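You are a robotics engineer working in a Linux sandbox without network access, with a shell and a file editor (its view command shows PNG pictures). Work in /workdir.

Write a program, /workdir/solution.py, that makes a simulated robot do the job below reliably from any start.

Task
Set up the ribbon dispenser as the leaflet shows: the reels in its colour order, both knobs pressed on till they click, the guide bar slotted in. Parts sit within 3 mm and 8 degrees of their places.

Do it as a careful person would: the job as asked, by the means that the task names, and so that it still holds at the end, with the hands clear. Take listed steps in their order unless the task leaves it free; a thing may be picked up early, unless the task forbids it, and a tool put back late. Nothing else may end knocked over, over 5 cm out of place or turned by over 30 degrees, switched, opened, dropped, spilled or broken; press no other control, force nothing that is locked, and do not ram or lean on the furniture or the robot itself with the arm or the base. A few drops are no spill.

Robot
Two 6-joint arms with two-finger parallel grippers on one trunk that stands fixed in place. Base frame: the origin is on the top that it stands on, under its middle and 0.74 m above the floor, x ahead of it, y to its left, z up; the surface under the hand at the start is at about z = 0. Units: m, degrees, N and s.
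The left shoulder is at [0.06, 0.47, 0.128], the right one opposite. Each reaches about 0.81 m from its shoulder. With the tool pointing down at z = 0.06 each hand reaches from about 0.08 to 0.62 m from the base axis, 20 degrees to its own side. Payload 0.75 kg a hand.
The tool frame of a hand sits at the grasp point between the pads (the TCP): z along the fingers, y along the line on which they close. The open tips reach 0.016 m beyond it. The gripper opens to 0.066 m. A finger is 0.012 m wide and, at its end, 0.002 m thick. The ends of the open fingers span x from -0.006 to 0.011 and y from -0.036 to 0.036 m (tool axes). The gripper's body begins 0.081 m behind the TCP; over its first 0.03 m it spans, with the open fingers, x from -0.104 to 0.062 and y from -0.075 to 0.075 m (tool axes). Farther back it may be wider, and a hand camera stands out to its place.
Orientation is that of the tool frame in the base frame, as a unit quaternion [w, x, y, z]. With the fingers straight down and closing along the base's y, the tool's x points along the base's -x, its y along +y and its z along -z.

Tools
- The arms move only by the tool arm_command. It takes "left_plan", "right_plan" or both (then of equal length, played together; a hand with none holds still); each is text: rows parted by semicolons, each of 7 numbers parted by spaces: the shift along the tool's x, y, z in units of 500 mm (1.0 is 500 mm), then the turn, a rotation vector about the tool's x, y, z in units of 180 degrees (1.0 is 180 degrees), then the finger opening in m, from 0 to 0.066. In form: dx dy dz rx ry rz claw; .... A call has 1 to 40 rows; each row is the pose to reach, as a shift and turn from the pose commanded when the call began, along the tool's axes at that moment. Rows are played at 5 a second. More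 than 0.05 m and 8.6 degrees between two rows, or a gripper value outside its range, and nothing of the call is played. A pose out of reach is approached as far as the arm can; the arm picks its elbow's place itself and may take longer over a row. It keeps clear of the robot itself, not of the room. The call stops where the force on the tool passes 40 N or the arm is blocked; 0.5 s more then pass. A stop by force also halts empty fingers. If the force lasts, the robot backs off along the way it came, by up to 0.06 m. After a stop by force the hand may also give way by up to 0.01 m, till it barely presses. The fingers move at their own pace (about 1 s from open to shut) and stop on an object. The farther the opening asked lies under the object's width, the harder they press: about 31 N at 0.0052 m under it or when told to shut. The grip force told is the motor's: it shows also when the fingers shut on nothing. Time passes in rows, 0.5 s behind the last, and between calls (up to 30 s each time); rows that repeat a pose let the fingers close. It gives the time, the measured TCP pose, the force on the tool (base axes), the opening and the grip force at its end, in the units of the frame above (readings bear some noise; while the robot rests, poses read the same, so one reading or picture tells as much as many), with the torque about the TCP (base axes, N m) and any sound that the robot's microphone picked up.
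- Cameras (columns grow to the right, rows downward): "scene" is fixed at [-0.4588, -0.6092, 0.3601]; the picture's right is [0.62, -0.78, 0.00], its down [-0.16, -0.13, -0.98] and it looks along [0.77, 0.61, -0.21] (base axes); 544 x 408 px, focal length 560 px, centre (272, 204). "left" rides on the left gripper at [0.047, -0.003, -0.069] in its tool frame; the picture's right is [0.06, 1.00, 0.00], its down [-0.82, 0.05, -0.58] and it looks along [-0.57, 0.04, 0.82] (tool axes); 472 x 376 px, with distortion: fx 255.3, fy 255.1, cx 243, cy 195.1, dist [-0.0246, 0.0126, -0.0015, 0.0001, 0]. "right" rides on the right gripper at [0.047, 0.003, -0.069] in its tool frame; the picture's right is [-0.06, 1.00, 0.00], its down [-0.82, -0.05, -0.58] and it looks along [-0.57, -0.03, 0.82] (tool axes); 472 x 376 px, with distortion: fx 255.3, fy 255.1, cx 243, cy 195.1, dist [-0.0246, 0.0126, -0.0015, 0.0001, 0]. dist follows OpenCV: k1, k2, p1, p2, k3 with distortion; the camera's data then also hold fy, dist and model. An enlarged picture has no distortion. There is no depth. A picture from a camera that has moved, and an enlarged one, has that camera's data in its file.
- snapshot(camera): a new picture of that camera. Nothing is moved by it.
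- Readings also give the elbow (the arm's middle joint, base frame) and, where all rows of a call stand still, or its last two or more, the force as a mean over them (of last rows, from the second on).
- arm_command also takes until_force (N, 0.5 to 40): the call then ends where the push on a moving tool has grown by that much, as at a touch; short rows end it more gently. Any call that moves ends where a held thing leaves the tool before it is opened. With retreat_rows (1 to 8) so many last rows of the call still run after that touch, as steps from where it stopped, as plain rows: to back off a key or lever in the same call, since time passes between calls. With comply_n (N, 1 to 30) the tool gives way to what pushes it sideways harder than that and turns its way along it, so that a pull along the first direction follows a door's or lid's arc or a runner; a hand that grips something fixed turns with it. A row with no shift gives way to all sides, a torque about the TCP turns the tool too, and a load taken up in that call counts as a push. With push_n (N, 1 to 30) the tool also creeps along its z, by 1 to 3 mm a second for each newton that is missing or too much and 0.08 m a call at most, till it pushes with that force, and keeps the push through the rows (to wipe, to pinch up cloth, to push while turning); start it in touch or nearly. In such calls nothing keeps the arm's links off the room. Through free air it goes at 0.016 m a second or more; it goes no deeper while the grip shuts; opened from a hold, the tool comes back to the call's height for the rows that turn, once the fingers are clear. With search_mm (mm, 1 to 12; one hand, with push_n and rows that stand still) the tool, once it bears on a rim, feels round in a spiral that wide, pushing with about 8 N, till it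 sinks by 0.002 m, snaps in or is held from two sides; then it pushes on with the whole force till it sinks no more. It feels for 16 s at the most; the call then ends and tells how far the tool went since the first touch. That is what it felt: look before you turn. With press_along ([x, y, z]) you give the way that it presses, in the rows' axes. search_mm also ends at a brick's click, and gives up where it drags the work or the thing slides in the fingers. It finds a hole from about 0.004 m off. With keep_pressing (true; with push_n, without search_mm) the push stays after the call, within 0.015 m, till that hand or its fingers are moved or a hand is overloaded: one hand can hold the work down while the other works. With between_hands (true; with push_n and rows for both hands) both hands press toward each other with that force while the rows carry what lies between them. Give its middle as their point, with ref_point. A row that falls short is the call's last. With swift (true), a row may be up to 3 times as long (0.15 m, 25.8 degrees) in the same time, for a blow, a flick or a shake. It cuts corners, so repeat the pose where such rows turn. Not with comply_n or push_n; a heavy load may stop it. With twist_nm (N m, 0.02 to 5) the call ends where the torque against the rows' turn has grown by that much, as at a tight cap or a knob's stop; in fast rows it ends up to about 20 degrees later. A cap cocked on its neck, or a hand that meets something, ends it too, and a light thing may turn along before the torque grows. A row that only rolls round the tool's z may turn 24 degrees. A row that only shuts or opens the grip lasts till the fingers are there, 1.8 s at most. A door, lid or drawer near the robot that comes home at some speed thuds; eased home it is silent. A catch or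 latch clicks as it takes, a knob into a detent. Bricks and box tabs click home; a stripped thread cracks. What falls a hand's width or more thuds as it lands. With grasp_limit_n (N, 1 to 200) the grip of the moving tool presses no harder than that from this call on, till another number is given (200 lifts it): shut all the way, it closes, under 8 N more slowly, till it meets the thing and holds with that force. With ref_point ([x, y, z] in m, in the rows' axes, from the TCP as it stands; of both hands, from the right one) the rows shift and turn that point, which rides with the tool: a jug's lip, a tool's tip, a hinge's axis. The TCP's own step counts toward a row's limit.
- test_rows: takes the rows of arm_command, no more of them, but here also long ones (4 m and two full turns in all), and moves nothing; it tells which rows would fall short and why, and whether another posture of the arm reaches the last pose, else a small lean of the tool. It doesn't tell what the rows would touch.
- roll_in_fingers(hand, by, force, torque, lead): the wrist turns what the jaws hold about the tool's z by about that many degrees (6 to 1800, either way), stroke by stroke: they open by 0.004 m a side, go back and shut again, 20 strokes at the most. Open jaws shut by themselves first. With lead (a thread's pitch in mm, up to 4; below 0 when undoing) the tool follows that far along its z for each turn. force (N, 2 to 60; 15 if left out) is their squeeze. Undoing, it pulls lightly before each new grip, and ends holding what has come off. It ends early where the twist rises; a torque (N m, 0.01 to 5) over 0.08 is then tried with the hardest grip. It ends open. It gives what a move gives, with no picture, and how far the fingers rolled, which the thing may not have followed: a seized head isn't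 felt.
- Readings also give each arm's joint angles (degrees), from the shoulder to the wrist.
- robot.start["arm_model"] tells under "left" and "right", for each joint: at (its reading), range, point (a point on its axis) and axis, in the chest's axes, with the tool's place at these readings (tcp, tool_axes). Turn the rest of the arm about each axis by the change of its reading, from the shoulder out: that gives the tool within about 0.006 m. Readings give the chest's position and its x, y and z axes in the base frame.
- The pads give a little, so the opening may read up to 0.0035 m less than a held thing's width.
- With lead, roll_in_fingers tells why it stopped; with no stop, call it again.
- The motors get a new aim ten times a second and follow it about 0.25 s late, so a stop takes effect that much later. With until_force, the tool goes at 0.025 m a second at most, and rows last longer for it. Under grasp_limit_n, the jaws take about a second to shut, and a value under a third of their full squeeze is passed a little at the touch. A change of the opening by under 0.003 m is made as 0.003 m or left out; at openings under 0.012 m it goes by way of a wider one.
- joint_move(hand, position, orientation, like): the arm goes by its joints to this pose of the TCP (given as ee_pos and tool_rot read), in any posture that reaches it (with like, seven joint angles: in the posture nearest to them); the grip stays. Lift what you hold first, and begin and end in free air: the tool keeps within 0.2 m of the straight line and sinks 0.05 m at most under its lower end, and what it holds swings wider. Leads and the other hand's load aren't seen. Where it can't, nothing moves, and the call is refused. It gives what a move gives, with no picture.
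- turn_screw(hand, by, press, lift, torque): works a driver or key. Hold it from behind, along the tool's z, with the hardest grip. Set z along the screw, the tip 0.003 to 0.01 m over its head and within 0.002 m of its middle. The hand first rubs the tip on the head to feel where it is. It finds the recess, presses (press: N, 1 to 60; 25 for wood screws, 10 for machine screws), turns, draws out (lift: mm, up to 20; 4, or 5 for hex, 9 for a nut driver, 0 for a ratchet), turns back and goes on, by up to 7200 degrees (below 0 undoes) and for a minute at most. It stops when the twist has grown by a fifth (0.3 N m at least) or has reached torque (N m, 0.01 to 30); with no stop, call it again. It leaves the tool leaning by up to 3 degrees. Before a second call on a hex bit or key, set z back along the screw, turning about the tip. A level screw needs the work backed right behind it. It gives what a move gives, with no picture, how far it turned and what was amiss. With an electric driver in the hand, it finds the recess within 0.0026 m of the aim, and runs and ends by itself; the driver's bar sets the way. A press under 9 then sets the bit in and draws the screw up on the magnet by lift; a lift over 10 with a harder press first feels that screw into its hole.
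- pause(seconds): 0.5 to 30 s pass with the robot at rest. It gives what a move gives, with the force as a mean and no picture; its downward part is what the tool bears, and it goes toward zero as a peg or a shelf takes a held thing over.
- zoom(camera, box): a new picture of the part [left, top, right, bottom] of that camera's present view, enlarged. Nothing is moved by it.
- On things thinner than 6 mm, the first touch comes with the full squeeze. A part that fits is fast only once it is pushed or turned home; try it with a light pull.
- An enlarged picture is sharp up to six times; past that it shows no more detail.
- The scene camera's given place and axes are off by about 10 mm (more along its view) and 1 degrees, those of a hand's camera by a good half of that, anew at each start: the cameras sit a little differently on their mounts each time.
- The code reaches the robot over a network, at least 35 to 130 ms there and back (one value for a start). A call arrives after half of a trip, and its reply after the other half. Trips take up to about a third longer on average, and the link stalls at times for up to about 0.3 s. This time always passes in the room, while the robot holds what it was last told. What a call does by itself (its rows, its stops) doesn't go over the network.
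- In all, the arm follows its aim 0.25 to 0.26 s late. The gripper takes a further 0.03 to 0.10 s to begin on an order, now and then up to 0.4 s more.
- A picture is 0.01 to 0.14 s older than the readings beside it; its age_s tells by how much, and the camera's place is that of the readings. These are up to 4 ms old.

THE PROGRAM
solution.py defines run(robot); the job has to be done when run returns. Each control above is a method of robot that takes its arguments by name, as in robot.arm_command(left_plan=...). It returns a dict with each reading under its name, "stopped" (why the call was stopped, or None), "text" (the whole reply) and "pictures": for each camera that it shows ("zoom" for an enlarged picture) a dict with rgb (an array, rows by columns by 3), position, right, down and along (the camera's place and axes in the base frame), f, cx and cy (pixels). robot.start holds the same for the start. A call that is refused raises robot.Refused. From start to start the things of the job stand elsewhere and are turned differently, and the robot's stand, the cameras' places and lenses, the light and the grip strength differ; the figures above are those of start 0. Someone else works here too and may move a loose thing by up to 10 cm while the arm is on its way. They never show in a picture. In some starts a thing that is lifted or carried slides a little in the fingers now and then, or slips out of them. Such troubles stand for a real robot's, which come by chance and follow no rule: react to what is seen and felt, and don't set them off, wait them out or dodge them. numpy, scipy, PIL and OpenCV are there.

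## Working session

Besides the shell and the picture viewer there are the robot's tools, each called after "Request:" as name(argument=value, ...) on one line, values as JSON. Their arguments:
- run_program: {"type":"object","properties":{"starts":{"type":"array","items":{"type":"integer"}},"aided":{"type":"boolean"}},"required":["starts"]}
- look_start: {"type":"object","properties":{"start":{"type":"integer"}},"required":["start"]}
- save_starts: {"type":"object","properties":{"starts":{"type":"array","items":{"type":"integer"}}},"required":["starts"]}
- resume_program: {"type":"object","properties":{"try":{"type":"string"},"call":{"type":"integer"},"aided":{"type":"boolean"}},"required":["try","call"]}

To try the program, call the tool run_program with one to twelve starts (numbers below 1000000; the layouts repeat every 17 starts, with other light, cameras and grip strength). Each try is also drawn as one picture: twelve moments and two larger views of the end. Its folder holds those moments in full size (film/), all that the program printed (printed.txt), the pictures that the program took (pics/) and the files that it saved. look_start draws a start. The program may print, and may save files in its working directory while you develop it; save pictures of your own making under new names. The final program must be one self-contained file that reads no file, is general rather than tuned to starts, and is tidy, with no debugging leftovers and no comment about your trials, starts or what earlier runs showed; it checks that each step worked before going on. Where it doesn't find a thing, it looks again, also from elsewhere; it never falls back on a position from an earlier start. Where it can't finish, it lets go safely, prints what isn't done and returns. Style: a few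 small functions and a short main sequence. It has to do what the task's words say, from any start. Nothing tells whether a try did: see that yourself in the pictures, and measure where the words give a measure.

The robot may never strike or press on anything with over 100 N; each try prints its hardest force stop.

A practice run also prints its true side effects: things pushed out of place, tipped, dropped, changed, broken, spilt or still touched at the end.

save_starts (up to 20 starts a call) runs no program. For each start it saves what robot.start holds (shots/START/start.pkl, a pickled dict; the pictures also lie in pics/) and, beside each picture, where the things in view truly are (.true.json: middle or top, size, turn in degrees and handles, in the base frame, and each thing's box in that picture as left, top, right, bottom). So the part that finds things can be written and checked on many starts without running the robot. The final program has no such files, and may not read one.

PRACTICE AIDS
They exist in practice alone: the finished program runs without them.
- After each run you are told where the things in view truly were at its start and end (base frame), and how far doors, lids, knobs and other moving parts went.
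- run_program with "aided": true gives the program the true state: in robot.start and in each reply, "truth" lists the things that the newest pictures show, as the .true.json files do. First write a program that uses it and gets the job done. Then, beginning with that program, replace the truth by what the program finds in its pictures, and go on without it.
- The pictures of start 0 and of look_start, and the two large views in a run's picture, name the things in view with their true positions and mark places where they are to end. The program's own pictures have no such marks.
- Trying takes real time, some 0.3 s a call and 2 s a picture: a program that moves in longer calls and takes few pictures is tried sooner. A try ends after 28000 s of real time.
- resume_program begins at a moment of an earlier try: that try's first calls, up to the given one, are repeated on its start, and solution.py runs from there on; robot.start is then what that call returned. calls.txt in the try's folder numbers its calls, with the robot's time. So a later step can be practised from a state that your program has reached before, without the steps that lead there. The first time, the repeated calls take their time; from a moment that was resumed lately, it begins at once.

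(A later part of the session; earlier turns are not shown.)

```bash
cd /workdir && cat src/f_cell.py src/g_see.py
```

```text
# ---------------------------------------------------------------- getting about

DOWN = np.diag([-1.0, 1, -1])
SIGHT = 17 * DEG


class Cell:
    """The two arms and all that is known to stand around them."""

    def __init__(self, robot):
        self.walls, self.stand = Thing('walls', WALLS, T=pose((0.7, 0.58, 0))), Thing('stand', STAND, wood)
        self.leaflet = Thing('leaflet', LEAFLET, wood, [LEAFLET_HULL])
        self.table = Thing('table', TABLE, T=pose())
        self.unseen = Thing('unseen space', [box((420, 700), (-290, 390), (0, 270))], T=pose())
        pitches, rolls = range(-90, 90, 10), range(0, 360, 10)
        self.reels = [Part(name + ' reel', REEL, tone, REEL_HULL, [(2, 9), pitches, [0]], rolls, (0, 180))
                      for name, tone in COLOURS.items()]
        self.knobs = [Part('knob', KNOB, brown, KNOB[0], [[8], pitches, [0]], rolls, [0]) for _ in range(2)]
        self.bar = Part('guide bar', BAR, brown, BAR[0], [[15], range(-40, 50, 10), range(-60, 61, 30)], [180], (0, 180))
        self.things = [self.table, Thing('trunk', TRUNK, T=pose()), self.walls, self.leaflet,
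                       *self.reels, *self.knobs, self.bar, self.stand, self.unseen]
        self.arms = [Arm(robot, side, self.things) for side in ('left', 'right')]

    def other(self, arm):
        return self.arms[arm is self.arms[0]]

    def seat_poses(self, part):
        """Where a part belongs, and where it is offered up before it goes there."""
        return [self.stand.pose @ part.seat, self.stand.pose @ nudged(part.seat, -part.way_in)]

    def clearance(self, balls, but=()):
        return min(thing.clearance(balls) for thing in self.things if thing.pose is not None and thing not in but)

    def room_at(self, arm, T, but=()):
        """How far the hand stays from everything at the pose T; -inf if the arm cannot get there."""
        q, slack = ease(arm, T)
        return self.clearance(arm.balls(q), but) if slack > 0 else -np.inf


def ease(arm, T):
    """The joint angles for a pose, and how many degrees the tightest joint has left (below 0: out of reach)."""
    q = joints_for(arm.shoulder, T)
    return q, np.minimum(q - arm.errors - LOWEST, HIGHEST - q + arm.errors).min() / DEG


def paced(corners):
    """Joint angles a row apart along the corners, slowing at the end."""
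    fine = np.vstack([np.linspace(a, b, int(np.abs(b - a).max() / (6 * DEG)) + 2) for a, b in zip(corners, corners[1:])])
    run = np.r_[0, np.cumsum([rows_needed(a, b) for a, b in zip(fine, fine[1:])])] / 0.85
    marks = np.r_[np.linspace(0, max(run[-1] - 0.3, 0), int(run[-1] + 0.7) + 1)[1:], run[-1]]
    return list(np.stack([np.interp(marks, run, angles) for angles in fine.T], 1))


def route(cell, arm, goal):
    """A path to the joint angles goal that keeps the arm and its load clear, raised and drawn in as needed."""
    def raised(q, height, inward=0.0):
        T = chain(arm.shoulder, q)[0]
        shift = max(height - T[2, 3], 0) * Z + inward * unit((arm.shoulder - T[:3, 3]) * [1, 1, 0])
        return np.clip(joints_for(arm.shoulder, nudged(T, shift)), LOWEST, HIGHEST)

    def room_at(q):
        balls = arm.balls(q)
        if arm.held:
            load = apply(chain(arm.shoulder, q)[0] @ arm.in_hand, arm.held.balls[:, :3])
            balls = np.vstack([balls, np.c_[load, arm.held.balls[:, 3]]])
        apart = length(balls[:, None, :3] - others[:, :3]) - balls[:, 3:] - others[:, 3]
        return min(cell.clearance(balls, [arm.held]), apart.min())

    start, others, tried = arm.q, cell.other(arm).balls(cell.other(arm).q), []
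    first, last = room_at(start), room_at(goal)
    for inward, height in product((0, 0.12), (0, 0.16, 0.22, 0.28, 0.34)):
        middle = raised((start + goal) / 2, height, inward)
        path = paced([start, raised(start, height), middle, raised(goal, height), goal])
        away = 0.004 * np.arange(len(path)) - 0.002
        wanted = np.minimum(0.02, np.minimum(first + away, last + away[::-1]))
        tried.append((min(room_at(q) - least for q, least in zip(path, wanted)), path))
        if tried[-1][0] >= 0:
            break
    spare, path = best_of(tried)
    if spare < -0.012:
        raise Trouble(f'no clear way for the {arm.side} arm')
    return path


def travel(cell, goals):
    paths = {arm: route(cell, arm, joints_for(arm.shoulder, T)) for arm, T in goals.items()}
    play(paths)
    for arm, path in paths.items():
        if np.abs(arm.aim + SAG * own_load(arm.q) - arm.read).max() > 1.8 * DEG:
            log('RESYNC', arm.side, ((arm.aim + SAG * own_load(arm.q) - arm.read) / DEG).round(1))  # dev
            arm.take_over()
            play({arm: path[-1:]})


def mirrored(arm, x, y, z, yaw, pitch):
    """A pose given for the left hand, as it is for this arm."""
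    side = np.sign(arm.shoulder[1])
    return pose((x, side * y, z), turn(Z * side * yaw * DEG) @ DOWN @ turn(Y * pitch * DEG))


def park(cell, *arms):
    goals = {arm: mirrored(arm, 0.28, 0.36, 0.32, -45, 0) for arm in arms}
    goals = {arm: T for arm, T in goals.items() if length(gap(arm.tool, T)[:3]) > 0.03}
    if goals:
        travel(cell, goals)


def viewpoint(arm, point, distance, yaw, lean, sway=0):
    """The pose from which the camera sees a point above the fingers. Angles are in degrees from the arm's plane."""
    x, y, _ = point - arm.shoulder
    R = turn(Z * np.arctan2(y, x)) @ turn(np.array([sway, -lean, 0]) * DEG) @ turn(Z * yaw * DEG) @ DOWN
    tilted = R @ turn(Y * SIGHT)
    return pose(point - distance * R[:, 2] - tilted @ arm.mount[:3, 3], tilted)


# ---------------------------------------------------------------- finding things

CELL = 0.004
GROUND = np.stack(np.meshgrid(np.arange(-0.1, 0.76, CELL), np.arange(-0.68, 0.72, CELL), 0, indexing='ij'), -1)[:, :, 0]


def overhead(views, thing, height):
    """A map of a thing's colour on a level, as the mean of all the views that show each place."""
    points = GROUND + height * Z
    tones = np.array([sample(view.tone(thing.tone), view.project(points)) for view in views])
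    some, plan = tones.max(0) > 0.3, np.zeros(points.shape[:2], np.float32)
    weights = np.array([view.shows(points[some], thing) * (view.eye[2] / length(points[some] - view.eye)) ** 4
                        for view in views])
    plan[some] = (weights * tones[:, some]).sum(0) / (weights.sum(0) + 0.2)
    return plan


def rectangles(plan, size, count, rim=0.016):
    """The poses, best first, at which a rectangle of that size stands out most from its rim on a map."""
    span = int((length(np.array(size)) / 2 + rim) / CELL) + 1
    x, y = np.mgrid[-span:span + 1, -span:span + 1] * CELL
    yaws, scores = np.radians(np.arange(0, 180, 4)), []
    for yaw in yaws:
        out = np.maximum(np.abs(x * np.cos(yaw) + y * np.sin(yaw)) - size[0] / 2,
                         np.abs(y * np.cos(yaw) - x * np.sin(yaw)) - size[1] / 2)
        inside, around = out <= 0, (out > 0) & (out < rim)
        scores.append(cv2.filter2D(plan, -1, inside / inside.sum() - around / around.sum(), borderType=cv2.BORDER_CONSTANT))
    score, which = np.max(scores, 0), np.argmax(scores, 0)
    for _ in range(count):
        at = np.unravel_index(score.argmax(), score.shape)
        yield pose(GROUND[at], turn(Z * yaws[which[at]]))
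        score[length(GROUND - GROUND[at]) < 0.03] = -1


def swung(view, T, angle):
    """Likely nudges of a thing at T, as it appears when the wrist is off by about that many degrees."""
    nudges = spread(4, angle)
    nudges[:3, 3:] = np.cross(nudges[3:, 3:].T, T[:3, 3] - apply(view.camera @ inv(view.arm.mount), -HAND * Z)).T
    return nudges


def search_stand(views, stand, tilt):
    plan = overhead(views, stand, 0.02) * (length(GROUND - [0.28, 0.05, 0]) < 0.3)
    guesses = [T @ pose(R=turn(Z * flip)) for T in rectangles(plan, (0.228, 0.122), 4) for flip in (0, np.pi)]
    return best_of(fit(views, stand, T, spread((6, 6, 3 * tilt), (tilt, tilt, 2))) for T in guesses)


def sighting(view, thing, T):
    """Where a thing's edge points lie in a picture: the points in its own frame, their pixels and their normals."""
    points, normals, _ = outline(view, thing, T, 50)
    return view, thing, apply(inv(T), points), view.project(points), normals


def sight_stand(cell):
    """Look at the stand from several sides with each hand."""
    sightings = []
    for arm in cell.arms:
        park(cell, cell.other(arm))
        guess, before = pose((0.28, 0.05, 0)), len(sightings)
        for yaw, lean, sway in ((0, 15, 0), (-65, 30, -15), (-130, 10, 15), (0, 38, 0), (130, 25, -15), (65, 10, 20)):
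            poses = (viewpoint(arm, apply(guess, 0.04 * Z), 0.36 / np.cos(np.hypot(more, sway) * DEG), yaw, more, sway)
                     for more in range(lean, 60, 5))
            for spot in [T for T in poses if cell.room_at(arm, T) > 0.02][:1]:
                travel(cell, {arm: spot})
                view = arm.look()
                quality, T = fit([view], cell.stand, guess, swung(view, guess, 2.5))
                if quality < 0.55:
                    quality, T = search_stand([view], cell.stand, 3)
                quality, T = fit([view], cell.stand, T, spread(4, 1.5))
                if quality > 0.5:
                    guess = T
                    sightings.append(sighting(view, cell.stand, T))
        if len(sightings) < before + 3:
            raise Trouble(f'the {arm.side} camera did not see the stand often enough')
    cell.stand.pose = guess
    return sightings


def calibrate(cell, sightings):
    """Find the errors of the joints' readings and the cameras' mounts with which all sightings agree."""
    def misses(x):
        for arm, (errors, shift) in zip(cell.arms, x[:24].reshape(2, 2, 6)):
            arm.errors, arm.mount = errors, nudged(pose(), shift) @ arm.first_mount
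        for thing, (*place, yaw) in zip(things, x[24:].reshape(-1, 3)):
            thing.pose = pose((*place, 0), turn(Z * yaw))
        found = [x[:24] / likely]
        for view, thing, points, pixels, normals in sightings:
            relocate(view)
            found.append(((view.project(apply(thing.pose, points)) - pixels) * normals).sum(1) / 2)
        return np.concatenate(found)

    things = list({thing: 0 for _, thing, *_ in sightings})
    likely = np.tile(np.r_[[2 * DEG] * 6, np.diag(spread(0.6, 0.4))], 2)
    start = [np.r_[arm.errors, np.zeros(6)] for arm in cell.arms]
    start += [(*thing.pose[:2, 3], np.arctan2(thing.pose[1, 0], thing.pose[0, 0])) for thing in things]
    result = least_squares(misses, np.concatenate(start), loss='soft_l1', x_scale=0.01, ftol=1e-4)
    log('calibration', len(sightings), result.fun[24:].std().round(2))  # dev
    if np.mean(np.abs(misses(result.x)) > 2) > 0.1:
        raise Trouble('the sightings do not agree')


def relocate(view):
    view.camera = chain(view.arm.shoulder, view.arm.true(view.read))[0] @ view.arm.mount


def balance(arm, views):
    """Set a camera's colour gains so that the commonest colour, the table's, comes out as its bluish grey."""
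    points, views = GROUND[::3, ::3].reshape(-1, 3), [view for view in views if view.arm is arm]
    logs = np.log(5 + np.vstack([sample(view.rgb, view.project(points)[None])[0, view.shows(points)] for view in views]))
    counts = cv2.GaussianBlur(np.histogram2d(*(logs[:, ::2] - logs[:, 1:2]).T, 100, [(-0.5, 0.5)] * 2)[0], (0, 0), 1.5)
    red, blue = np.array(np.unravel_index(counts.argmax(), counts.shape)) / 100 - 0.495
    gains = np.exp([-0.07 - red, 0, 0.04 - blue], dtype=np.float32)
    arm.gains = arm.gains * gains
    for view in views:
        view.rgb *= gains


def find_board(cell, arm, views):
    """Add the board on an arm's side to the cell. Returns sightings of it."""
    board, own = Thing('board', BOARD, wood, BOARD + RAILS), [view for view in views if view.arm is arm]
    guesses = rectangles(np.minimum(overhead(own, board, 0.015), 0.7) ** 2, (0.27, 0.22), 4)
    quality, T = best_of(fit(own, board, T, spread((10, 10, 2), (0.5, 0.5, 2))) for T in guesses)
    if quality < 0.25:
        return []
    board.pose = T
    cell.things.append(board)
    fits = [fit([view], board, T, swung(view, T, 1)) for view in views]
    return [sighting(view, board, seen) for view, (quality, seen) in zip(views, fits) if quality > 0.6]


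def find_leaflet(views, leaflet):
    guesses = [pose((x, y, 0)) for x in np.arange(0.38, 0.6, 0.04) for y in np.arange(-0.08, 0.2, 0.08)]
    _, T = best_of(fit(views, leaflet, T, spread((20, 25, 2), (0.3, 0.3, 3))) for T in guesses)
    return best_of(fit(views, leaflet, nudged(T, np.r_[off, 0]), spread(5, 0.5))
                   for off in product((-0.01, 0.01), repeat=2))


def find_walls(views, leaflet):
    """The corner of the room: the leaflet stands at the back wall, and the table's colour ends at the left one."""
    wide = (overhead(views, Thing('table', TABLE, bluish), 0) > 0.4).sum(0) > 25
    return pose((leaflet.pose[0, 3] + 0.21, GROUND[0, wide, 1].max(initial=0.58), 0))


def read_order(view, leaflet, reels):
    """The reels from left to right as the leaflet's picture from above has them, its guide bar being in front."""
    _, T = fit([view], leaflet, leaflet.pose, spread(3, 0.5))
    page = np.stack(np.meshgrid(0, np.arange(-110, -206, -1), np.arange(30, 100), indexing='ij'), -1)[0] * MM
    points = apply(T @ PAGE, page)
    plans = [sample(view.tone(reel.tone), view.project(points)) * view.shows(points, leaflet) for reel in reels]
    rows = np.array([cv2.GaussianBlur(plan, (0, 0), 3).max(1) for plan in plans])
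    if rows.max(1).min() > 0.3 and np.diff(np.sort(rows.argmax(1))).min() > 5:
        return [reels[i] for i in np.argsort(rows.argmax(1))]


def blobs(views, part, size, count):
    """Places, best first, where a patch of a part's colour and about that size stands out."""
    heights = (0.013, 0.028, 0.043, ROD_Z * MM)
    plans = [overhead(views, part, height) for height in heights]
    scores = np.array([cv2.GaussianBlur(plan, (0, 0), 0.3 * size / CELL) - 0.7 * cv2.GaussianBlur(plan, (0, 0), size / CELL)
                       for plan in plans])
    for _ in range(count):
        level, *at = np.unravel_index(scores.argmax(), scores.shape)
        if scores.max() > 0.1:
            yield GROUND[*at] + heights[level] * Z
        scores[:, length(GROUND - GROUND[*at]) < 0.6 * size] = 0


def filled(views, part, T):
    """How much of a part's outline at the pose T is filled with its colour."""
    points = apply(T, np.vstack([part.hulls[0].points * share for share in (0.2, 0.4, 0.6, 0.8)]))
    tones = [sample(view.tone(part.tone), view.project(points)[None])[0, view.shows(points, part)] for view in views]
    return np.concatenate(tones).sum() / (sum(map(len, tones)) + 3)


def weigh(views, part, guess, nudges):
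    """Fit a part in the nearest views. Returns how well its edges and its colour agree with them, and its pose."""
    views = [view for view in views if view.shows(apply(guess, part.hulls[0].points), part).any()]
    views = sorted(views, key=lambda view: length(view.eye - guess[:3, 3]))[:4]
    quality, T = fit(views, part, guess, nudges)
    return quality and quality * filled(views, part, T), T


def search(views, part):
    """Look for a part everywhere, however it lies."""
    if part.solids is BAR:
        lying = product(((0.028, 0), (0.013, 0), (0.02, 90), (0.003, 90)))
        guesses = [pose(height * Z) @ T @ pose(R=turn(X * roll * DEG)) for (height, roll), in lying
                   for T in rectangles(overhead(views, part, height), (0.2, 0.016), 1)]
        return best_of(weigh(views, part, T, spread(6, 2)) for T in guesses)
    axes = [(yaw, 0) for yaw in range(0, 180, 30)] + [(yaw, 50) for yaw in range(0, 360, 60)] + [(0, 90)]
    found = []
    for place in blobs(views, part, 1.5 * part.radius, 4):
        guesses = [pose(place, turn(Z * yaw * DEG) @ turn(Y * -rise * DEG)) for yaw, rise in axes]
        found.append(weigh(views, part, best_of(weigh(views, part, T, spread(5, 12)) for T in guesses)[1], spread(2, 5)))
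        if found[-1][0] > 0.35:
            break
    return best_of(found)


SURVEY = ((0.42, 0.38, 0.31, 0, 12), (0.26, 0.25, 0.32, 0, 15), (0.33, 0.2, 0.32, -90, 8),
          (0.38, 0.35, 0.32, -90, 14), (0.36, 0.46, 0.32, -90, 16))
SECOND_SURVEY = ((0.46, 0.44, 0.3, -45, 10), (0.42, 0.3, 0.32, 30, -10), (0.27, 0.14, 0.3, -30, 10),
                 (0.2, 0.16, 0.3, -120, 0), (0.27, 0.36, 0.3, -150, 10))


def look_around(cell, spots):
    views = []
    park(cell, *cell.arms)
    for spot in spots:
        travel(cell, {arm: mirrored(arm, *spot) for arm in cell.arms})
        views += [arm.look() for arm in cell.arms]
    return views


def find_parts(views, parts):
    """Note where the parts are. Returns those that were not found."""
    for part in parts:
        quality, T = (0, None) if part.pose is None else weigh(views, part, part.pose, spread(3, 3))
        part.pose = T if quality > 0.35 else None
    for part in parts:
        if part.pose is None:
            quality, T = search(views, part)
            log('found', part.name, '%.2f' % quality)  # dev
            part.pose = T if quality > 0.2 else None
    return [part for part in parts if part.pose is None]


def get_bearings(cell):
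    """Calibrate the arms and the cameras, and find everything on the table."""
    sightings = sight_stand(cell)
    calibrate(cell, sightings)
    views = look_around(cell, SURVEY)
    for arm in cell.arms:
        balance(arm, views)
    calibrate(cell, sightings + [seen for arm in cell.arms for seen in find_board(cell, arm, views)])
    quality, cell.leaflet.pose = find_leaflet(views, cell.leaflet)
    if quality < 0.2:
        raise Trouble('the leaflet was not found')
    cell.walls.pose, cell.unseen.pose = find_walls(views, cell.leaflet), None
    find_parts(views, [*cell.reels, cell.bar, *cell.knobs])


def looks_at(cell, point, distance, angles, arms=None):
    """Views of a point at each (yaw, lean, sway) that an arm can take up, the nearest arm first."""
    for yaw, lean, sway in angles:
        for arm in arms or sorted(cell.arms, key=lambda arm: length(arm.shoulder - point)):
            spot = viewpoint(arm, point, distance, yaw, lean, sway)
            if cell.room_at(arm, spot, [arm.held]) > 0.015:
                park(cell, cell.other(arm))
                travel(cell, {arm: spot})
                yield arm.look()
                break


def read_leaflet(cell):
    """Give each part its seat on the stand, the reels in the leaflet's order."""
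    def on_rod(part, end, x, half):
        part.seat = pose(np.array([end * x, ROD_Y, ROD_Z]) * MM, turn(Z * np.pi * (end > 0)))
        part.way_in = -end * (ROD_END + half + 8 - x) * MM * X

    picture = apply(cell.leaflet.pose @ PAGE, (0, -0.155, 0.06))
    views = looks_at(cell, picture, 0.3, [(-40, 40, -20), (-40, 30, 0), (0, 45, -30), (0, 20, 0)])
    order = next(filter(None, (read_order(view, cell.leaflet, cell.reels) for view in views)), None)
    if order is None:
        raise Trouble('the leaflet could not be read')
    for end, reels, knob in zip((-1, 1), (order[2::-1], order[3:]), cell.knobs):
        on_rod(knob, end, KNOB_X, 11.5)
        for rank, reel in enumerate(reels):
            on_rod(reel, end, POST + 11.5 + 22.3 * rank, 11)
    cell.bar.seat, cell.bar.way_in = pose(np.array([0, SLOT_Y, SLOT_FLOOR + 13]) * MM), -0.028 * Z
    cell.reels.sort(key=lambda reel: abs(reel.seat[0, 3]))
```

```bash
cd /workdir && cat src/h_plan.py src/i_do.py src/x_dev.py src/y6.py; cat mk.sh ed.py util.py dv.py sc.py sh.py
```

```text
# ---------------------------------------------------------------- choosing grips

def backed(T, distance):
    """The tool pose T drawn back, half way between straight up and along the fingers."""
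    return nudged(T, unit(Z - T[:3, 2]) * distance)


def tightness(cell, arm, part, angles):
    """A cost that grows as the open hand comes near other things at any of these joint angles."""
    balls = np.vstack([arm.balls(q, part.opening) for q in angles])
    balls[balls[:, 3] > 0.014, 3] += 0.008
    rooms = np.array([thing.clearance(balls) for thing in cell.things if thing.pose is not None and thing is not part])
    return (np.maximum(7 - rooms / MM, 0) ** 2).sum() / 16


def best_turn(cell, arm, part, hold, poses, limit):
    """The least cost at which an arm holds a part so at all these poses, and the turn of the part that it takes."""
    options, best = [], (limit, None)
    for turned in part.turns[(poses[0] @ part.turns @ inv(hold))[:, 2, 2] < -0.45]:
        tools = [T @ turned @ inv(hold) for T in poses]
        cost = (np.arccos(min(-tools[0][2, 2], 1)) / (45 * DEG)) ** 2
        if cost < limit:
            angles, slacks = zip(*(ease(arm, T) for T in tools + [backed(tools[-1], far) for far in (0.015, 0.035, 0.06)]))
            if min(slacks) > 0:
                options.append((cost + max(1.5 - min(slacks) / 8, 0) ** 2, turned, angles))
    for cost, turned, angles in sorted(options, key=lambda option: option[0]):
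        if cost < best[0]:
            best = min(best, (cost + tightness(cell, arm, part, angles), turned), key=lambda option: option[0])
    return best


def grips(cell, part, poses, choices=None, limit=15):
    """(cost, arm, hold, turn) for each way to hold a part at these poses, best first. choices are earlier such grips."""
    if choices is None:
        choices = [((np.arccos(hold[0, 0]) / (50 * DEG)) ** 2 + length(hold[:3, 3]) / 0.04, arm, hold, None)
                   for arm in cell.arms for hold in part.holds]
    found = []
    for cost, arm, hold, _ in choices:
        if cost < limit and length(poses[0][:3, 3] - arm.shoulder) < 0.78:
            more, turned = best_turn(cell, arm, part, hold, poses, limit - cost)
            found += [(cost + more, arm, hold, turned)] * (turned is not None)
    return sorted(found, key=lambda grip: grip[0])


def resting_places(cell, part):
    """(cost, pose) for the ways in which a part can stand or lie on the table with room around it."""
    stances = [turn(Z * yaw * DEG) for yaw in range(0, 360 // part.flips, 30)] + [turn(Y * np.pi / 2)] * (part in cell.reels)
    for x, y, R in product(np.arange(0.1, 0.55, 0.04), np.arange(-0.44, 0.45, 0.04), stances):
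        T = pose((x, y, -(part.hulls[0].points @ R[2]).min()), R)
        room = cell.clearance(np.c_[apply(T, part.balls[:, :3]), part.balls[:, 3]], [cell.table, part])
        if room > 0.018:
            yield 1.5 * ramp(room, 0.06, 0.018) + length(T[:3, 3] - cell.stand.pose[:3, 3]), T


def choose_move(cell, part):
    """The arm, hold and turn with which to take a part, and where to set it down if it needs a second grip."""
    takes, gives = grips(cell, part, [part.pose]), grips(cell, part, cell.seat_poses(part))
    if not takes or not gives:
        raise Trouble(f'no grip on the {part.name}')
    best, chosen, stop = 28, None, None
    for direct in grips(cell, part, cell.seat_poses(part), takes)[:1]:
        best, chosen = direct[0] - 1, direct
    for cost, T in sorted(resting_places(cell, part), key=lambda place: place[0]) if best > takes[0][0] else []:
        for put in grips(cell, part, [T], takes[:10], best - cost - gives[0][0])[:1]:
            retake = min([10] + [grip[0] for grip in grips(cell, part, [T], gives[:8], best - cost - put[0])])
            if cost + put[0] + retake < best:
                best, chosen, stop = cost + put[0] + retake, put, T
    if chosen is None:
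        raise Trouble(f'no way to move the {part.name}')
    log('move', part.name, chosen[1].side, 'cost %.1f' % best, 'pitch %.0f' % (np.arctan2(chosen[2][0, 2], chosen[2][0, 0]) / DEG), stop is not None and stop[:3, 3])  # dev
    return *next(take[1:] for take in takes if take[1] is chosen[1] and take[2] is chosen[2]), stop


# ---------------------------------------------------------------- handling parts

def take(cell, arm, part, hold, turned):
    """Close in on a part by eye, grip it and lift it."""
    arm.claw = OPEN
    travel(cell, {arm: backed(part.pose @ turned @ inv(hold), 0.06)})
    for distance, slack in ((0.028, 6), (0, 2)):
        quality, T = weigh([arm.look()], part, part.pose, spread(slack, slack))
        log('  see', '%.2f' % quality, (gap(part.pose, T) / U6).round(1), show=[(part, T)])  # dev
        if quality < 0.22 or length(gap(part.pose, T)[:3]) > 2.5 * slack * MM:
            raise Trouble(f'the {part.name} is not where it was')
        part.pose, arm.claw = T, OPEN if distance else part.opening
        arm.reach(backed(T @ turned @ inv(hold), distance), within=1.5)
    arm.grip(0)
    log('  grip', arm.width, (gap(T @ turned @ inv(hold), arm.tool) / U6).round(1))  # dev
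    if abs(arm.width + 0.002 - part.width) > 0.003 + part.width / 10:
        raise Trouble(f'the grip on the {part.name} failed')
    arm.held, arm.in_hand = part, hold
    arm.reach(nudged(arm.tool, 0.05 * Z), tries=1)
    check_hold(arm, arm.look(), 3)


def check_hold(arm, view, slack):
    """Note how the held part now sits in the fingers."""
    quality, T = weigh([view], arm.held, arm.held.pose, spread(slack, 2 * slack))
    if quality < 0.4:
        guesses = [arm.tool @ nudged(arm.in_hand, np.r_[0 * X, Y * pitch * DEG]) for pitch in (-20, 0, 20)]
        quality, T = best_of(weigh([view], arm.held, T, spread(4, 8)) for T in guesses)
    log('  hold', '%.2f' % quality, (gap(arm.in_hand, inv(arm.tool) @ T) / U6).round(1), show=[(arm.held, T)])  # dev
    if quality < 0.2:
        raise Trouble(f'the {arm.held.name} does not sit in the fingers')
    arm.held.pose, arm.in_hand = T, inv(arm.tool) @ T


def let_go(arm):
    part, arm.held = arm.held, None
    part.pose = arm.tool @ arm.in_hand
    arm.grip(part.opening)
    arm.reach(backed(arm.tool, 0.06), tries=1)


def carry(cell, arm, poses):
    """Bring the held part over the last of its poses, turned so that it can go to them all."""
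    _, turned = best_turn(cell, arm, arm.held, arm.in_hand, poses, 30)
    if turned is None:
        raise Trouble(f'the {arm.held.name} cannot be brought there as it is held')
    arm.in_hand = arm.in_hand @ inv(turned)
    travel(cell, {arm: backed(poses[-1] @ inv(arm.in_hand), 0.06)})


def set_down(cell, arm, T):
    carry(cell, arm, [T])
    check_hold(arm, arm.look(), 2)
    arm.reach(nudged(T, 0.005 * Z) @ inv(arm.in_hand), within=1.5)
    arm.reach(nudged(arm.tool, ((T - arm.tool @ arm.in_hand)[2, 3] - 0.0005) * Z), tries=1)
    let_go(arm)


def off_seat(cell, part):
    """How far a part is from its seat: mm still to go along its way in, mm aside, and degrees askew."""
    seen, way = inv(cell.stand.pose) @ part.pose, unit(part.way_in)
    miss = (part.seat - seen)[:3, 3] / MM
    return miss @ way, length(np.cross(miss, way)), np.arccos(min(abs(seen[0, 0]), 1)) / DEG


def watch(cell, arm, slack=1.0):
    """See the held part and the stand in one picture. Returns how far the part is from its seat."""
    view = arm.look()
    check_hold(arm, view, slack)
    quality, T = fit([view], cell.stand, cell.stand.pose, spread(slack, slack / 3))
    log('  stand', '%.2f' % quality, (gap(cell.stand.pose, T) / U6).round(1), show=[(cell.stand, T)])  # dev
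    if quality < 0.25:
        raise Trouble('the stand is not where it was')
    cell.stand.pose = T
    log('  off', np.round(off_seat(cell, arm.held), 1))  # dev
    return off_seat(cell, arm.held)


def short_of_seat(cell, arm, distance):
    """The tool pose at which the held part has so many mm still to go."""
    part = arm.held
    return cell.stand.pose @ nudged(part.seat, -unit(part.way_in) * distance * MM) @ inv(arm.in_hand)


def start_on_rod(cell, arm, depth):
    """Line the held part's hole up with the rod's end, and slip it on by so many mm."""
    carry(cell, arm, cell.seat_poses(arm.held))
    touch = length(arm.held.way_in) / MM - 8
    watch(cell, arm, 3)
    for _ in range(3):
        arm.reach(short_of_seat(cell, arm, touch + 8), within=2)
        watch(cell, arm, 1.5)
        for ahead in (3.5, 3, 2.5, 2, 2, 2):
            arm.reach(short_of_seat(cell, arm, touch + ahead), within=0.8)
            if watch(cell, arm)[1] < 0.9:
                break
        arm.reach(short_of_seat(cell, arm, touch - depth), tries=1, pace=0.003)
        left, aside, _ = watch(cell, arm, 1.5)
        if left < touch - depth / 2 and aside < 2.5:
            return left
    raise Trouble(f'the {arm.held.name} did not go onto the rod')


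def thread(cell, arm):
    """Slide the held reel along the rod to its seat and leave it there."""
    left = start_on_rod(cell, arm, 8)
    for _ in range(6):
        arm.reach(short_of_seat(cell, arm, max(left - 30, -0.5)), tries=1, pace=0.006)
        left = watch(cell, arm, 1.5)[0]
        if left < 1:
            break
    let_go(arm)


def fetch(cell, part):
    """Get a part into a hand that can fit it, by way of the table if it needs a new grip. Returns the arm."""
    for _ in range(4):
        arm, hold, turned, stop = choose_move(cell, part)
        park(cell, cell.other(arm))
        take(cell, arm, part, hold, turned)
        if stop is None:
            return arm
        set_down(cell, arm, stop)
        if find_parts([arm.look()], [part]):
            raise Trouble(f'the {part.name} did not stay where it was put')
    raise Trouble(f'no good grip on the {part.name}')


import pickle, time, traceback
np.set_printoptions(precision=3, suppress=True, linewidth=170)
U6 = np.r_[[MM] * 3, [DEG] * 3]
class Rec:
    it = None
    def __init__(s, robot):
        s.r = robot; s.start = robot.start; s.Refused = robot.Refused; s.f = open('log.pkl', 'wb'); s.last = robot.start; s.n = 0; s.np = len(robot.start.get('pictures', {})) - 1
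        s.t = open('log.txt', 'w'); Rec.it = s
        pickle.dump(('start', {}, robot.start), s.f)
    def note(s, k, v):
        pickle.dump(('note', k, v), s.f); s.f.flush()
    def __getattr__(s, name):
        def call(**kw):
            r = getattr(s.r, name)(**kw); s.n += 1; s.np += len(r.get('pictures', {}))
            if 'left_ee_pos' in r: s.last = r
            pickle.dump((name, kw, r), s.f); s.f.flush()
            for line in r['text'].splitlines():
                if any(w in line.lower() for w in ('sound', 'click', 'thud', 'heard')): log('  SOUND', line[:200])
            return r
        return call
def log(*a, show=None):
    s = Rec.it; print('%4.0fs c%d p%d' % (s.last['time_s'], s.n, s.np), *a, file=s.t, flush=True)
    if show: s.note('show', (s.np, [(t.name, T) for t, T in show]))
_look = Arm.look
def look(self, *a, **k):
    v = _look(self, *a, **k); Rec.it.note('view', (Rec.it.np, dict(camera=v.camera, gains=self.gains, masks=[m.pose for m in v.masks], tool=self.tool, things=[(t.name, t.pose) for t in self.things])))
    return v
Arm.look = look
def save(cell):
    Rec.it.note('cell', (Rec.it.n, dict(arms=[{k: v for k, v in vars(a).items() if k not in ('robot', 'things', 'held')} for a in cell.arms],
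        things=[{k: v for k, v in vars(t).items() if k in ('name', 'pose', 'seat', 'way_in', 'fitted')} for t in cell.things])))
    log('SAVE')
def run(robot):
    robot = Rec(robot); cell = Cell(robot)
    for arm in cell.arms: arm.take_over()
    park(cell, *cell.arms)
    get_bearings(cell); read_leaflet(cell); save(cell)
    for reel in cell.reels:
        try:
            arm = fetch(cell, reel); thread(cell, arm); print(reel.name, 'ok'); save(cell)
        except Trouble as e:
            log('TROUBLE', e); print(reel.name, e); break
#!/bin/bash
# usage: mk.sh [experiment]
cd /workdir; cat src/[a-w]_*.py src/x_dev.py ${1:+src/$1.py} > solution.py; python -c "import ast;ast.parse(open('/workdir/solution.py').read())"
def sub(f,*pairs):
    f='/workdir/src/'+f+'.py'; s=open(f).read()
    for a,b in zip(pairs[::2],pairs[1::2]):
        assert s.count(a)==1,(f,s.count(a),a[:70]); s=s.replace(a,b)
    open(f,'w').write(s)
def cut(f,start,end,new):
    f='/workdir/src/'+f+'.py'; s=open(f).read(); assert s.count(start)==1,(f,s.count(start),start); a=s.index(start); b=s.index(end,a+1) if end else len(s)
    open(f,'w').write(s[:a]+new+s[b:])
import os; os.environ["OPENBLAS_NUM_THREADS"]="1"; os.environ["OMP_NUM_THREADS"]="1"
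import pickle, numpy as np, cv2, glob
np.set_printoptions(precision=4, suppress=True, linewidth=170)
def rdir(run):
    if isinstance(run,tuple): return '/workdir/runs/%03d_start%d' % run
    return sorted(glob.glob('/workdir/runs/%03d_*' % run))[0]
import functools
@functools.lru_cache(6)
def load(run):
    out=[]
    with open(rdir(run)+'/log.pkl','rb') as f:
        while True:
            try: out.append(pickle.load(f))
            except Exception: break
    return out
def pics(run):
    out=[]; last=None; tag=None
    for n,kw,r in load(run):
        if n=='note':
            if kw=='tag': tag=r
            continue
        if 'left_ee_pos' in r: last=r
        for c,p in r.get('pictures',{}).items():
            p=dict(p); p['cam']=kw.get('camera',c); p['zoom']=c=='zoom'; p['read']=last; p['truth']=r.get('truth'); p['tag']=tag; out.append(p)
    return out
def mont(ims, cols, sc=1.0, out='/workdir/v/a.png', labels=None):
    ims=[cv2.resize(np.ascontiguousarray(i),None,fx=sc,fy=sc,interpolation=cv2.INTER_AREA if sc<1 else cv2.INTER_CUBIC) for i in ims]
    H=max(i.shape[0] for i in ims); W=max(i.shape[1] for i in ims)
    M=np.zeros(((len(ims)+cols-1)//cols*H,cols*W,3),np.uint8)
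    for k,i in enumerate(ims):
        r,c=divmod(k,cols)
        M[r*H:r*H+i.shape[0],c*W:c*W+i.shape[1]]=i if i.ndim==3 else i[...,None]
        cv2.putText(M,str(labels[k] if labels is not None else k),(c*W+3,r*H+H-6),0,0.45,(255,255,0),1)
    cv2.imwrite(out,M[...,::-1])
import glob
from util import *
for f in sorted(glob.glob('/workdir/src/[a-w]_*.py')): exec(compile(open(f).read(),f,'exec'))
U6=np.r_[[MM]*3,[DEG]*3]
def draw(view, solids, T, im=None, sc=1):
    if im is None: im=cv2.resize(np.clip(view.rgb,0,255).astype(np.uint8),None,fx=sc,fy=sc,interpolation=cv2.INTER_CUBIC)
    if T is None: return im
    P,N,S=outline(view,solids,T)
    for u,s in zip(view.project(P),S):
        cv2.circle(im,tuple(np.rint(((u+.5)*sc-.5)*16).astype(int)),10,(0,255,0) if abs(s)>.9 else (255,0,255),-1,cv2.LINE_AA,4)
    return im
def thing(p,name): return [t for t in p['truth'] if name in t['name']]
class Fake:
    def __init__(s,start): s.start=start
from dv import *
import sv
def draw(view, thing, T=None, im=None, sc=1):
    if im is None: im=cv2.resize(np.clip(view.rgb,0,255).astype(np.uint8),None,fx=sc,fy=sc,interpolation=cv2.INTER_CUBIC)
    if thing is None: return im
    if T is None: T=thing.pose
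    if T is None: return im
    P,N,S=outline(view,thing,T)
    for u,s in zip(view.project(P),S):
        cv2.circle(im,tuple(np.rint(((u+.5)*sc-.5)*16).astype(int)),8,(0,255,0) if abs(s)>.9 else (255,0,255),-1,cv2.LINE_AA,4)
    return im
def crop(v,thing,T,sc=4,r=35):
    im=draw(v,thing,T,sc=sc); u=(v.project(T[:3,3])+.5)*sc
    return cv2.getRectSubPix(im,(2*r*sc,2*r*sc),(float(int(u[0]))+.5,float(int(u[1]))+.5))
class Replay:
    def __init__(s,run): s.L=load(run); s.start=s.L[0][2]
    def snapshot(s,camera): return dict(pictures={camera:s.p})
def view_of(c,p):
    a=c.arms[p['cam']=='right']; a.note(p['read']); a.robot.p=p; return a.look()
def scene(s,tags=('survey',)):
    run=(8 if s in (0,5,6,7,8,9) else 9,s); c=Cell(Replay(run)); d=pickle.load(open(f'/workdir/v/cal{s}.pkl','rb'))
    for a in c.arms:
        for k,v in d['cal'][a.side].items(): setattr(a,k,v)
    c.stand.pose=d['stand']; c.things+=[Thing('board',BOARD,wood,BOARD+RAILS,T=T) for T in d['boards']]; c.unseen.pose=None
    V=[view_of(c,p) for p in pics(run) if p['tag'] in tags and not p['zoom']]
    A=c.stand.pose@inv(sv.tpose(sv.tr(s,'stand')[0],0))
    c.truth=[dict(t,at=apply(A,t['centre'])) for t in sv.SV[s]['truth']]
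    return c,V
def known(s,tags=('survey',)):
    c,V=scene(s,tags)
    P=pickle.load(open(f'/workdir/v/found{s}.pkl','rb'))[0]
    for t,T in zip([c.leaflet,*c.reels,*c.knobs,c.bar],P[3:]): t.pose=T
    return c,V
"""sh.py run start p1 p2 ... [-s scale] [-c cols] [-r]: show pictures with the fits logged for them"""
from sc import *
import sys
def shapes(name):
    w=name.split()[-1]
    if w=='reel': return Thing(name,REEL,COLOURS[name.split()[0]],[REEL_HULL])
    return {'knob':Thing(name,KNOB,brown,KNOB[:1]),'bar':Thing(name,BAR,brown),'stand':Thing(name,STAND,wood),'board':Thing(name,BOARD,wood),'leaflet':Thing(name,LEAFLET,wood,[LEAFLET_HULL])}.get(w)
def getview(run,k):
    L=load(run); P=pics(run); d=[v[1] for n,kw,v in L if n=='note' and kw=='view' and v[0]==k]
    if not d: v=View(P[k],camera_of(P[k]),[]); v.truth=P[k]['truth']; v.pic=P[k]; return v,[]
    d=d[0]; things=[]
    for n,T in d['things']:
        t=shapes(n)
        if t: t.pose=T; things.append(t)
    v=View(P[k],d['camera'],[Thing('f',[m],T=T) for m,T in zip(FINGER_MASKS.values(),d['masks'])],things,d['gains']); v.tool=d['tool']; v.truth=P[k]['truth']; v.pic=P[k]
    S=[(min([t for t in things if t.name==n],key=lambda t:9 if t.pose is None else length((t.pose-T)[:3,3])),T) for nn,kw,x in L if nn=='note' and kw=='show' and x[0]==k for n,T in x[1] if T is not None]
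    return v,S
if __name__=='__main__':
    a=sys.argv[1:]; opt=lambda k,d: type(d)([a.pop(a.index(k)+1),a.remove(k)][0]) if k in a else d
    sc=opt('-s',1.0); cols=opt('-c',4); raw=opt('-r',0); run=(int(a[0]),int(a[1])); ims=[]; K=[]
    for k in a[2:]: K+=range(int(k.split('-')[0]),int(k.split('-')[-1])+1)
    for k in K:
        v,S=getview(run,k); im=draw(v,None,sc=sc)
        for t,T in S*(not raw): draw(v,t,T,im,sc)
        ims.append(im)
    mont(ims,min(cols,len(ims)),labels=K)
```

```bash
cd /workdir && cat runs/011_start12/log.txt | tail -90; cat t27.py; ls runs/011_start12 start0/pics
```

```text
 145s c90 p38   stand 0.61 [ 0.1  0.1 -0.1 -0.1  0.   0.1]
 145s c90 p38   off [46.3  0.2  0.2]
 147s c92 p39   hold 0.59 [-0.  -0.   0.   0.5 -0.   0. ]
 147s c92 p39   stand 0.64 [ 0.  -0.  -0.2  0.1 -0.1 -0.1]
 147s c92 p39   off [15.7  0.5  0.2]
 149s c94 p40   hold 0.60 [ 0.  0. -0. -0.  0. -0.]
 149s c94 p40   stand 0.63 [-0.1 -0.2 -0.1 -0.   0.   0. ]
 149s c94 p40   off [0.4 0.8 0.1]
 153s c96 p40 SAVE
 153s c96 p40 move blue reel right cost -0.3 pitch -20 False
 161s c99 p41   see 0.58 [-0.6 -0.1  1.4 -1.9  0.6  0.1]
 165s c103 p42   see 0.59 [ 0.  -0.1 -0.2 -0.5  0.2 -0.1]
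 168s c105 p42   grip 0.0522 [ 0.3 -0.5 -0.9 -0.   0.  -0.2]
 170s c107 p43   hold 0.54 [ 2.1  0.5  0.1 -7.4 -0.  -2.6]
 173s c109 p44   hold 0.60 [-0.1 -0.  -0.1 -0.  -0.2 -0. ]
 173s c109 p44   stand 0.67 [-0.7 -0.6  0.1 -0.   0.1 -0.1]
 173s c109 p44   off [82.2 57.8  0.3]
 176s c112 p45   hold 0.59 [ 0.1 -0.1 -0.   3.5  0.1  1.3]
 176s c112 p45   stand 0.79 [-0.4 -0.2  0.6  0.2 -0.3 -0.2]
 176s c112 p45   off [94.8  2.   0.1]
 179s c116 p46   hold 0.57 [ 0.  -0.  -0.  -0.1  0.   0. ]
 179s c116 p46   stand 0.80 [ 0.1 -0.2 -0.3  0.1 -0.   0.1]
 179s c116 p46   off [87.6  1.1  0.2]
 183s c120 p47   hold 0.57 [ 0.   0.  -0.  -0.2  0.  -0.1]
 183s c120 p47   stand 0.79 [ 0.   0.1  0.1 -0.  -0.1 -0. ]
 183s c120 p47   off [86.7  4.7  0.1]
 186s c124 p48   hold 0.57 [-0.   0.  -0.  -0.1 -0.1 -0. ]
 186s c124 p48   stand 0.80 [ 0.2  0.3  0.3  0.1 -0.1 -0. ]
 186s c124 p48   off [88.2  3.1  0.4]
 189s c128 p49   hold 0.58 [ 0.  -0.  -0.  -0.3  0.1 -0.1]
 189s c128 p49   stand 0.80 [-0.2 -0.1 -0.1  0.  -0.   0. ]
 189s c128 p49   off [88.4  2.2  0.6]
 190s c130 p50   hold 0.59 [-0.   0.  -0.   1.  -0.   0.4]
 190s c130 p50   stand 0.80 [ 0.2  0.   0.1 -0.   0.   0. ]
 190s c130 p50   off [86.5  1.7  0.1]
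 193s c134 p51   hold 0.56 [-0.   0.  -0.  -0.1 -0.  -0. ]
 193s c134 p51   stand 0.79 [-0.   0.1 -0.   0.  -0.1 -0. ]
 193s c134 p51   off [86.4  2.5  0.2]
 195s c136 p52   hold 0.62 [ 0.   0.  -0.  -1.8  0.  -0.7]
 195s c136 p52   stand 0.79 [-2.  -4.4 -0.   0.1 -0.  -0.4]
 195s c136 p52   off [85.7  2.9  0.5]
 196s c138 p53   hold 0.59 [ 0.   0.1  0.  -0.9  0.1 -0.3]
 196s c138 p53   stand 0.79 [-0.9 -0.6 -0.2 -0.  -0.  -0. ]
 196s c138 p53   off [94.4  4.   0.3]
 199s c142 p54   hold 0.56 [ 0.  -0.1 -0.   0.8 -0.   0.3]
 199s c142 p54   stand 0.79 [ 0.1 -0.4 -0.  -0.1  0.1 -0. ]
 199s c142 p54   off [87.   2.6  0.1]
 202s c146 p55   hold 0.59 [-0.  -0.  -0.   0.5 -0.   0.2]
 202s c146 p55   stand 0.78 [ 0.   0.1  0.1 -0.   0.   0. ]
 202s c146 p55   off [88.2  3.   0.5]
 205s c149 p56   hold 0.61 [ 0.   0.   0.  -0.5  0.  -0.2]
 205s c149 p56   stand 0.79 [ 0.1 -0.  -0.  -0.   0.   0. ]
 205s c149 p56   off [87.5  2.   0.3]
 206s c151 p57   hold 0.57 [ 0.   0.  -0.   0.7  0.1  0.3]
 206s c151 p57   stand 0.79 [-0.2  0.1 -0.1 -0.  -0.  -0. ]
 206s c151 p57   off [86.9  2.5  0.4]
 209s c155 p58   hold 0.61 [ 0.  -0.1 -0.  -0.5 -0.1 -0.2]
 209s c155 p58   stand 0.80 [ 0.1  0.  -0.  -0.   0.   0. ]
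 209s c155 p58   off [86.5  2.3  0.1]
 211s c158 p59   hold 0.57 [-0.   0.1 -0.   0.8 -0.1  0.3]
 211s c158 p59   stand 0.78 [-0.2  0.   0.   0.   0.  -0. ]
 211s c158 p59   off [87.   2.7  0.2]
 213s c160 p60   hold 0.61 [-0.  -0.1  0.   2.7 -0.   1. ]
 213s c160 p60   stand 0.79 [-1.9 -4.6  0.2  0.1 -0.1 -0.4]
 213s c160 p60   off [85.7  3.2  0.9]
 215s c163 p61   hold 0.55 [ 0.   0.1 -0.   0.1  0.   0. ]
 215s c163 p61   stand 0.80 [-1.2 -1.4 -0.3 -0.1  0.1  0. ]
 215s c163 p61   off [94.1  3.3  0.2]
 218s c167 p62   hold 0.56 [ 0.  -0.  -0.  -0.3  0.  -0.1]
 218s c167 p62   stand 0.81 [-0.  -0.3  0.2 -0.  -0.  -0. ]
 218s c167 p62   off [88.4  3.   0.2]
 222s c171 p63   hold 0.56 [ 0.   0.  -0.  -0.8  0.  -0.3]
 222s c171 p63   stand 0.80 [-0.3 -0.   0.   0.   0.1  0. ]
 222s c171 p63   off [87.   2.   0.1]
 223s c173 p64   hold 0.57 [-0.  -0.   0.  -1.2 -0.  -0.4]
 223s c173 p64   stand 0.81 [ 0.2  0.2  0.  -0.  -0.  -0. ]
 223s c173 p64   off [87.2  2.4  0.1]
 226s c177 p65   hold 0.58 [-0.  -0.  -0.  -0.5 -0.1 -0.2]
 226s c177 p65   stand 0.80 [ 0.1 -0.   0.   0.  -0.  -0. ]
 226s c177 p65   off [86.6  2.6  0.4]
 227s c179 p66   hold 0.61 [-0.  -0.1  0.   1.  -0.   0.4]
 227s c179 p66   stand 0.80 [ 0.2 -0.4 -0.2 -0.  -0.   0. ]
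 227s c179 p66   off [86.6  3.1  0.3]
 230s c183 p67   hold 0.57 [ 0.   0.  -0.  -0.   0.1 -0. ]
 230s c183 p67   stand 0.79 [-0.2  0.4  0.1 -0.   0.1 -0. ]
 230s c183 p67   off [86.8  2.2  0.3]
 232s c185 p68   hold 0.63 [-0.1  0.   0.   2.9 -0.1  1.1]
 232s c185 p68   stand 0.78 [-2.5 -4.6 -0.3  0.1 -0.1 -0.4]
 232s c185 p68   off [85.7  2.3  0.8]
 232s c185 p68 TROUBLE the blue reel did not go onto the rod
from sc import *
import sys
Q=lambda p,q: pose(p,Rotation.from_quat(np.roll(q,-1)).as_matrix())
def calls(run,side):
    L=load(run); sh=np.add(L[0][2]['chest position'],L[0][2]['arm_model'][side]['point'][1]); A=None; prev=None
    for i,(n,kw,r) in enumerate([l for l in L if l[0]!='note']):
        if n=='joint_move' and kw['hand']==side: A=Q(kw['position'],kw['orientation']); R=[A]
        elif n=='arm_command' and side+'_plan' in kw:
            rows=[np.array(x.split(),float) for x in kw[side+'_plan'].split(';')]; R=[A@pose(row[:3]*.5,turn(row[3:6]*np.pi)) for row in rows]; A=R[-1]
        else: continue
        M=Q(r[side+'_ee_pos'],r[side+'_tool_rot']); q=joints_for(sh,M)
        yield i,np.array([joints_for(sh,T) for T in R]),q if prev is None else prev,q,r
        prev=q
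        if r['stopped']: A=M
if __name__=='__main__':
    run=(int(sys.argv[1]),int(sys.argv[2])); side=sys.argv[3]
    for i,R,q0,q,r in calls(run,side):
        if int(sys.argv[4])<=i<=int(sys.argv[5]):
            S=SAG*own_load(q); f=lambda v:' '.join('%5.2f'%x for x in v/DEG)
            print(i,len(R),'pre',f(R[max(-3,-len(R))]+S-q0),'| cmd',f(R[-1]+S-q0),'| moved',f(q-q0),'| lag',f(R[-1]+S-q),r[side+'_force'])
            last=q
    print((last/DEG).round(0),own_load(last),(FRICTION+FRICTION_BY_LOAD*abs(own_load(last)))/DEG)
runs/011_start12:
calls.txt
film
film.png
log.pkl
log.txt
pics
printed.txt
solution.py

start0/pics:
000_left.json
000_left.png
000_right.json
000_right.png
000_scene.json
000_scene.png
```

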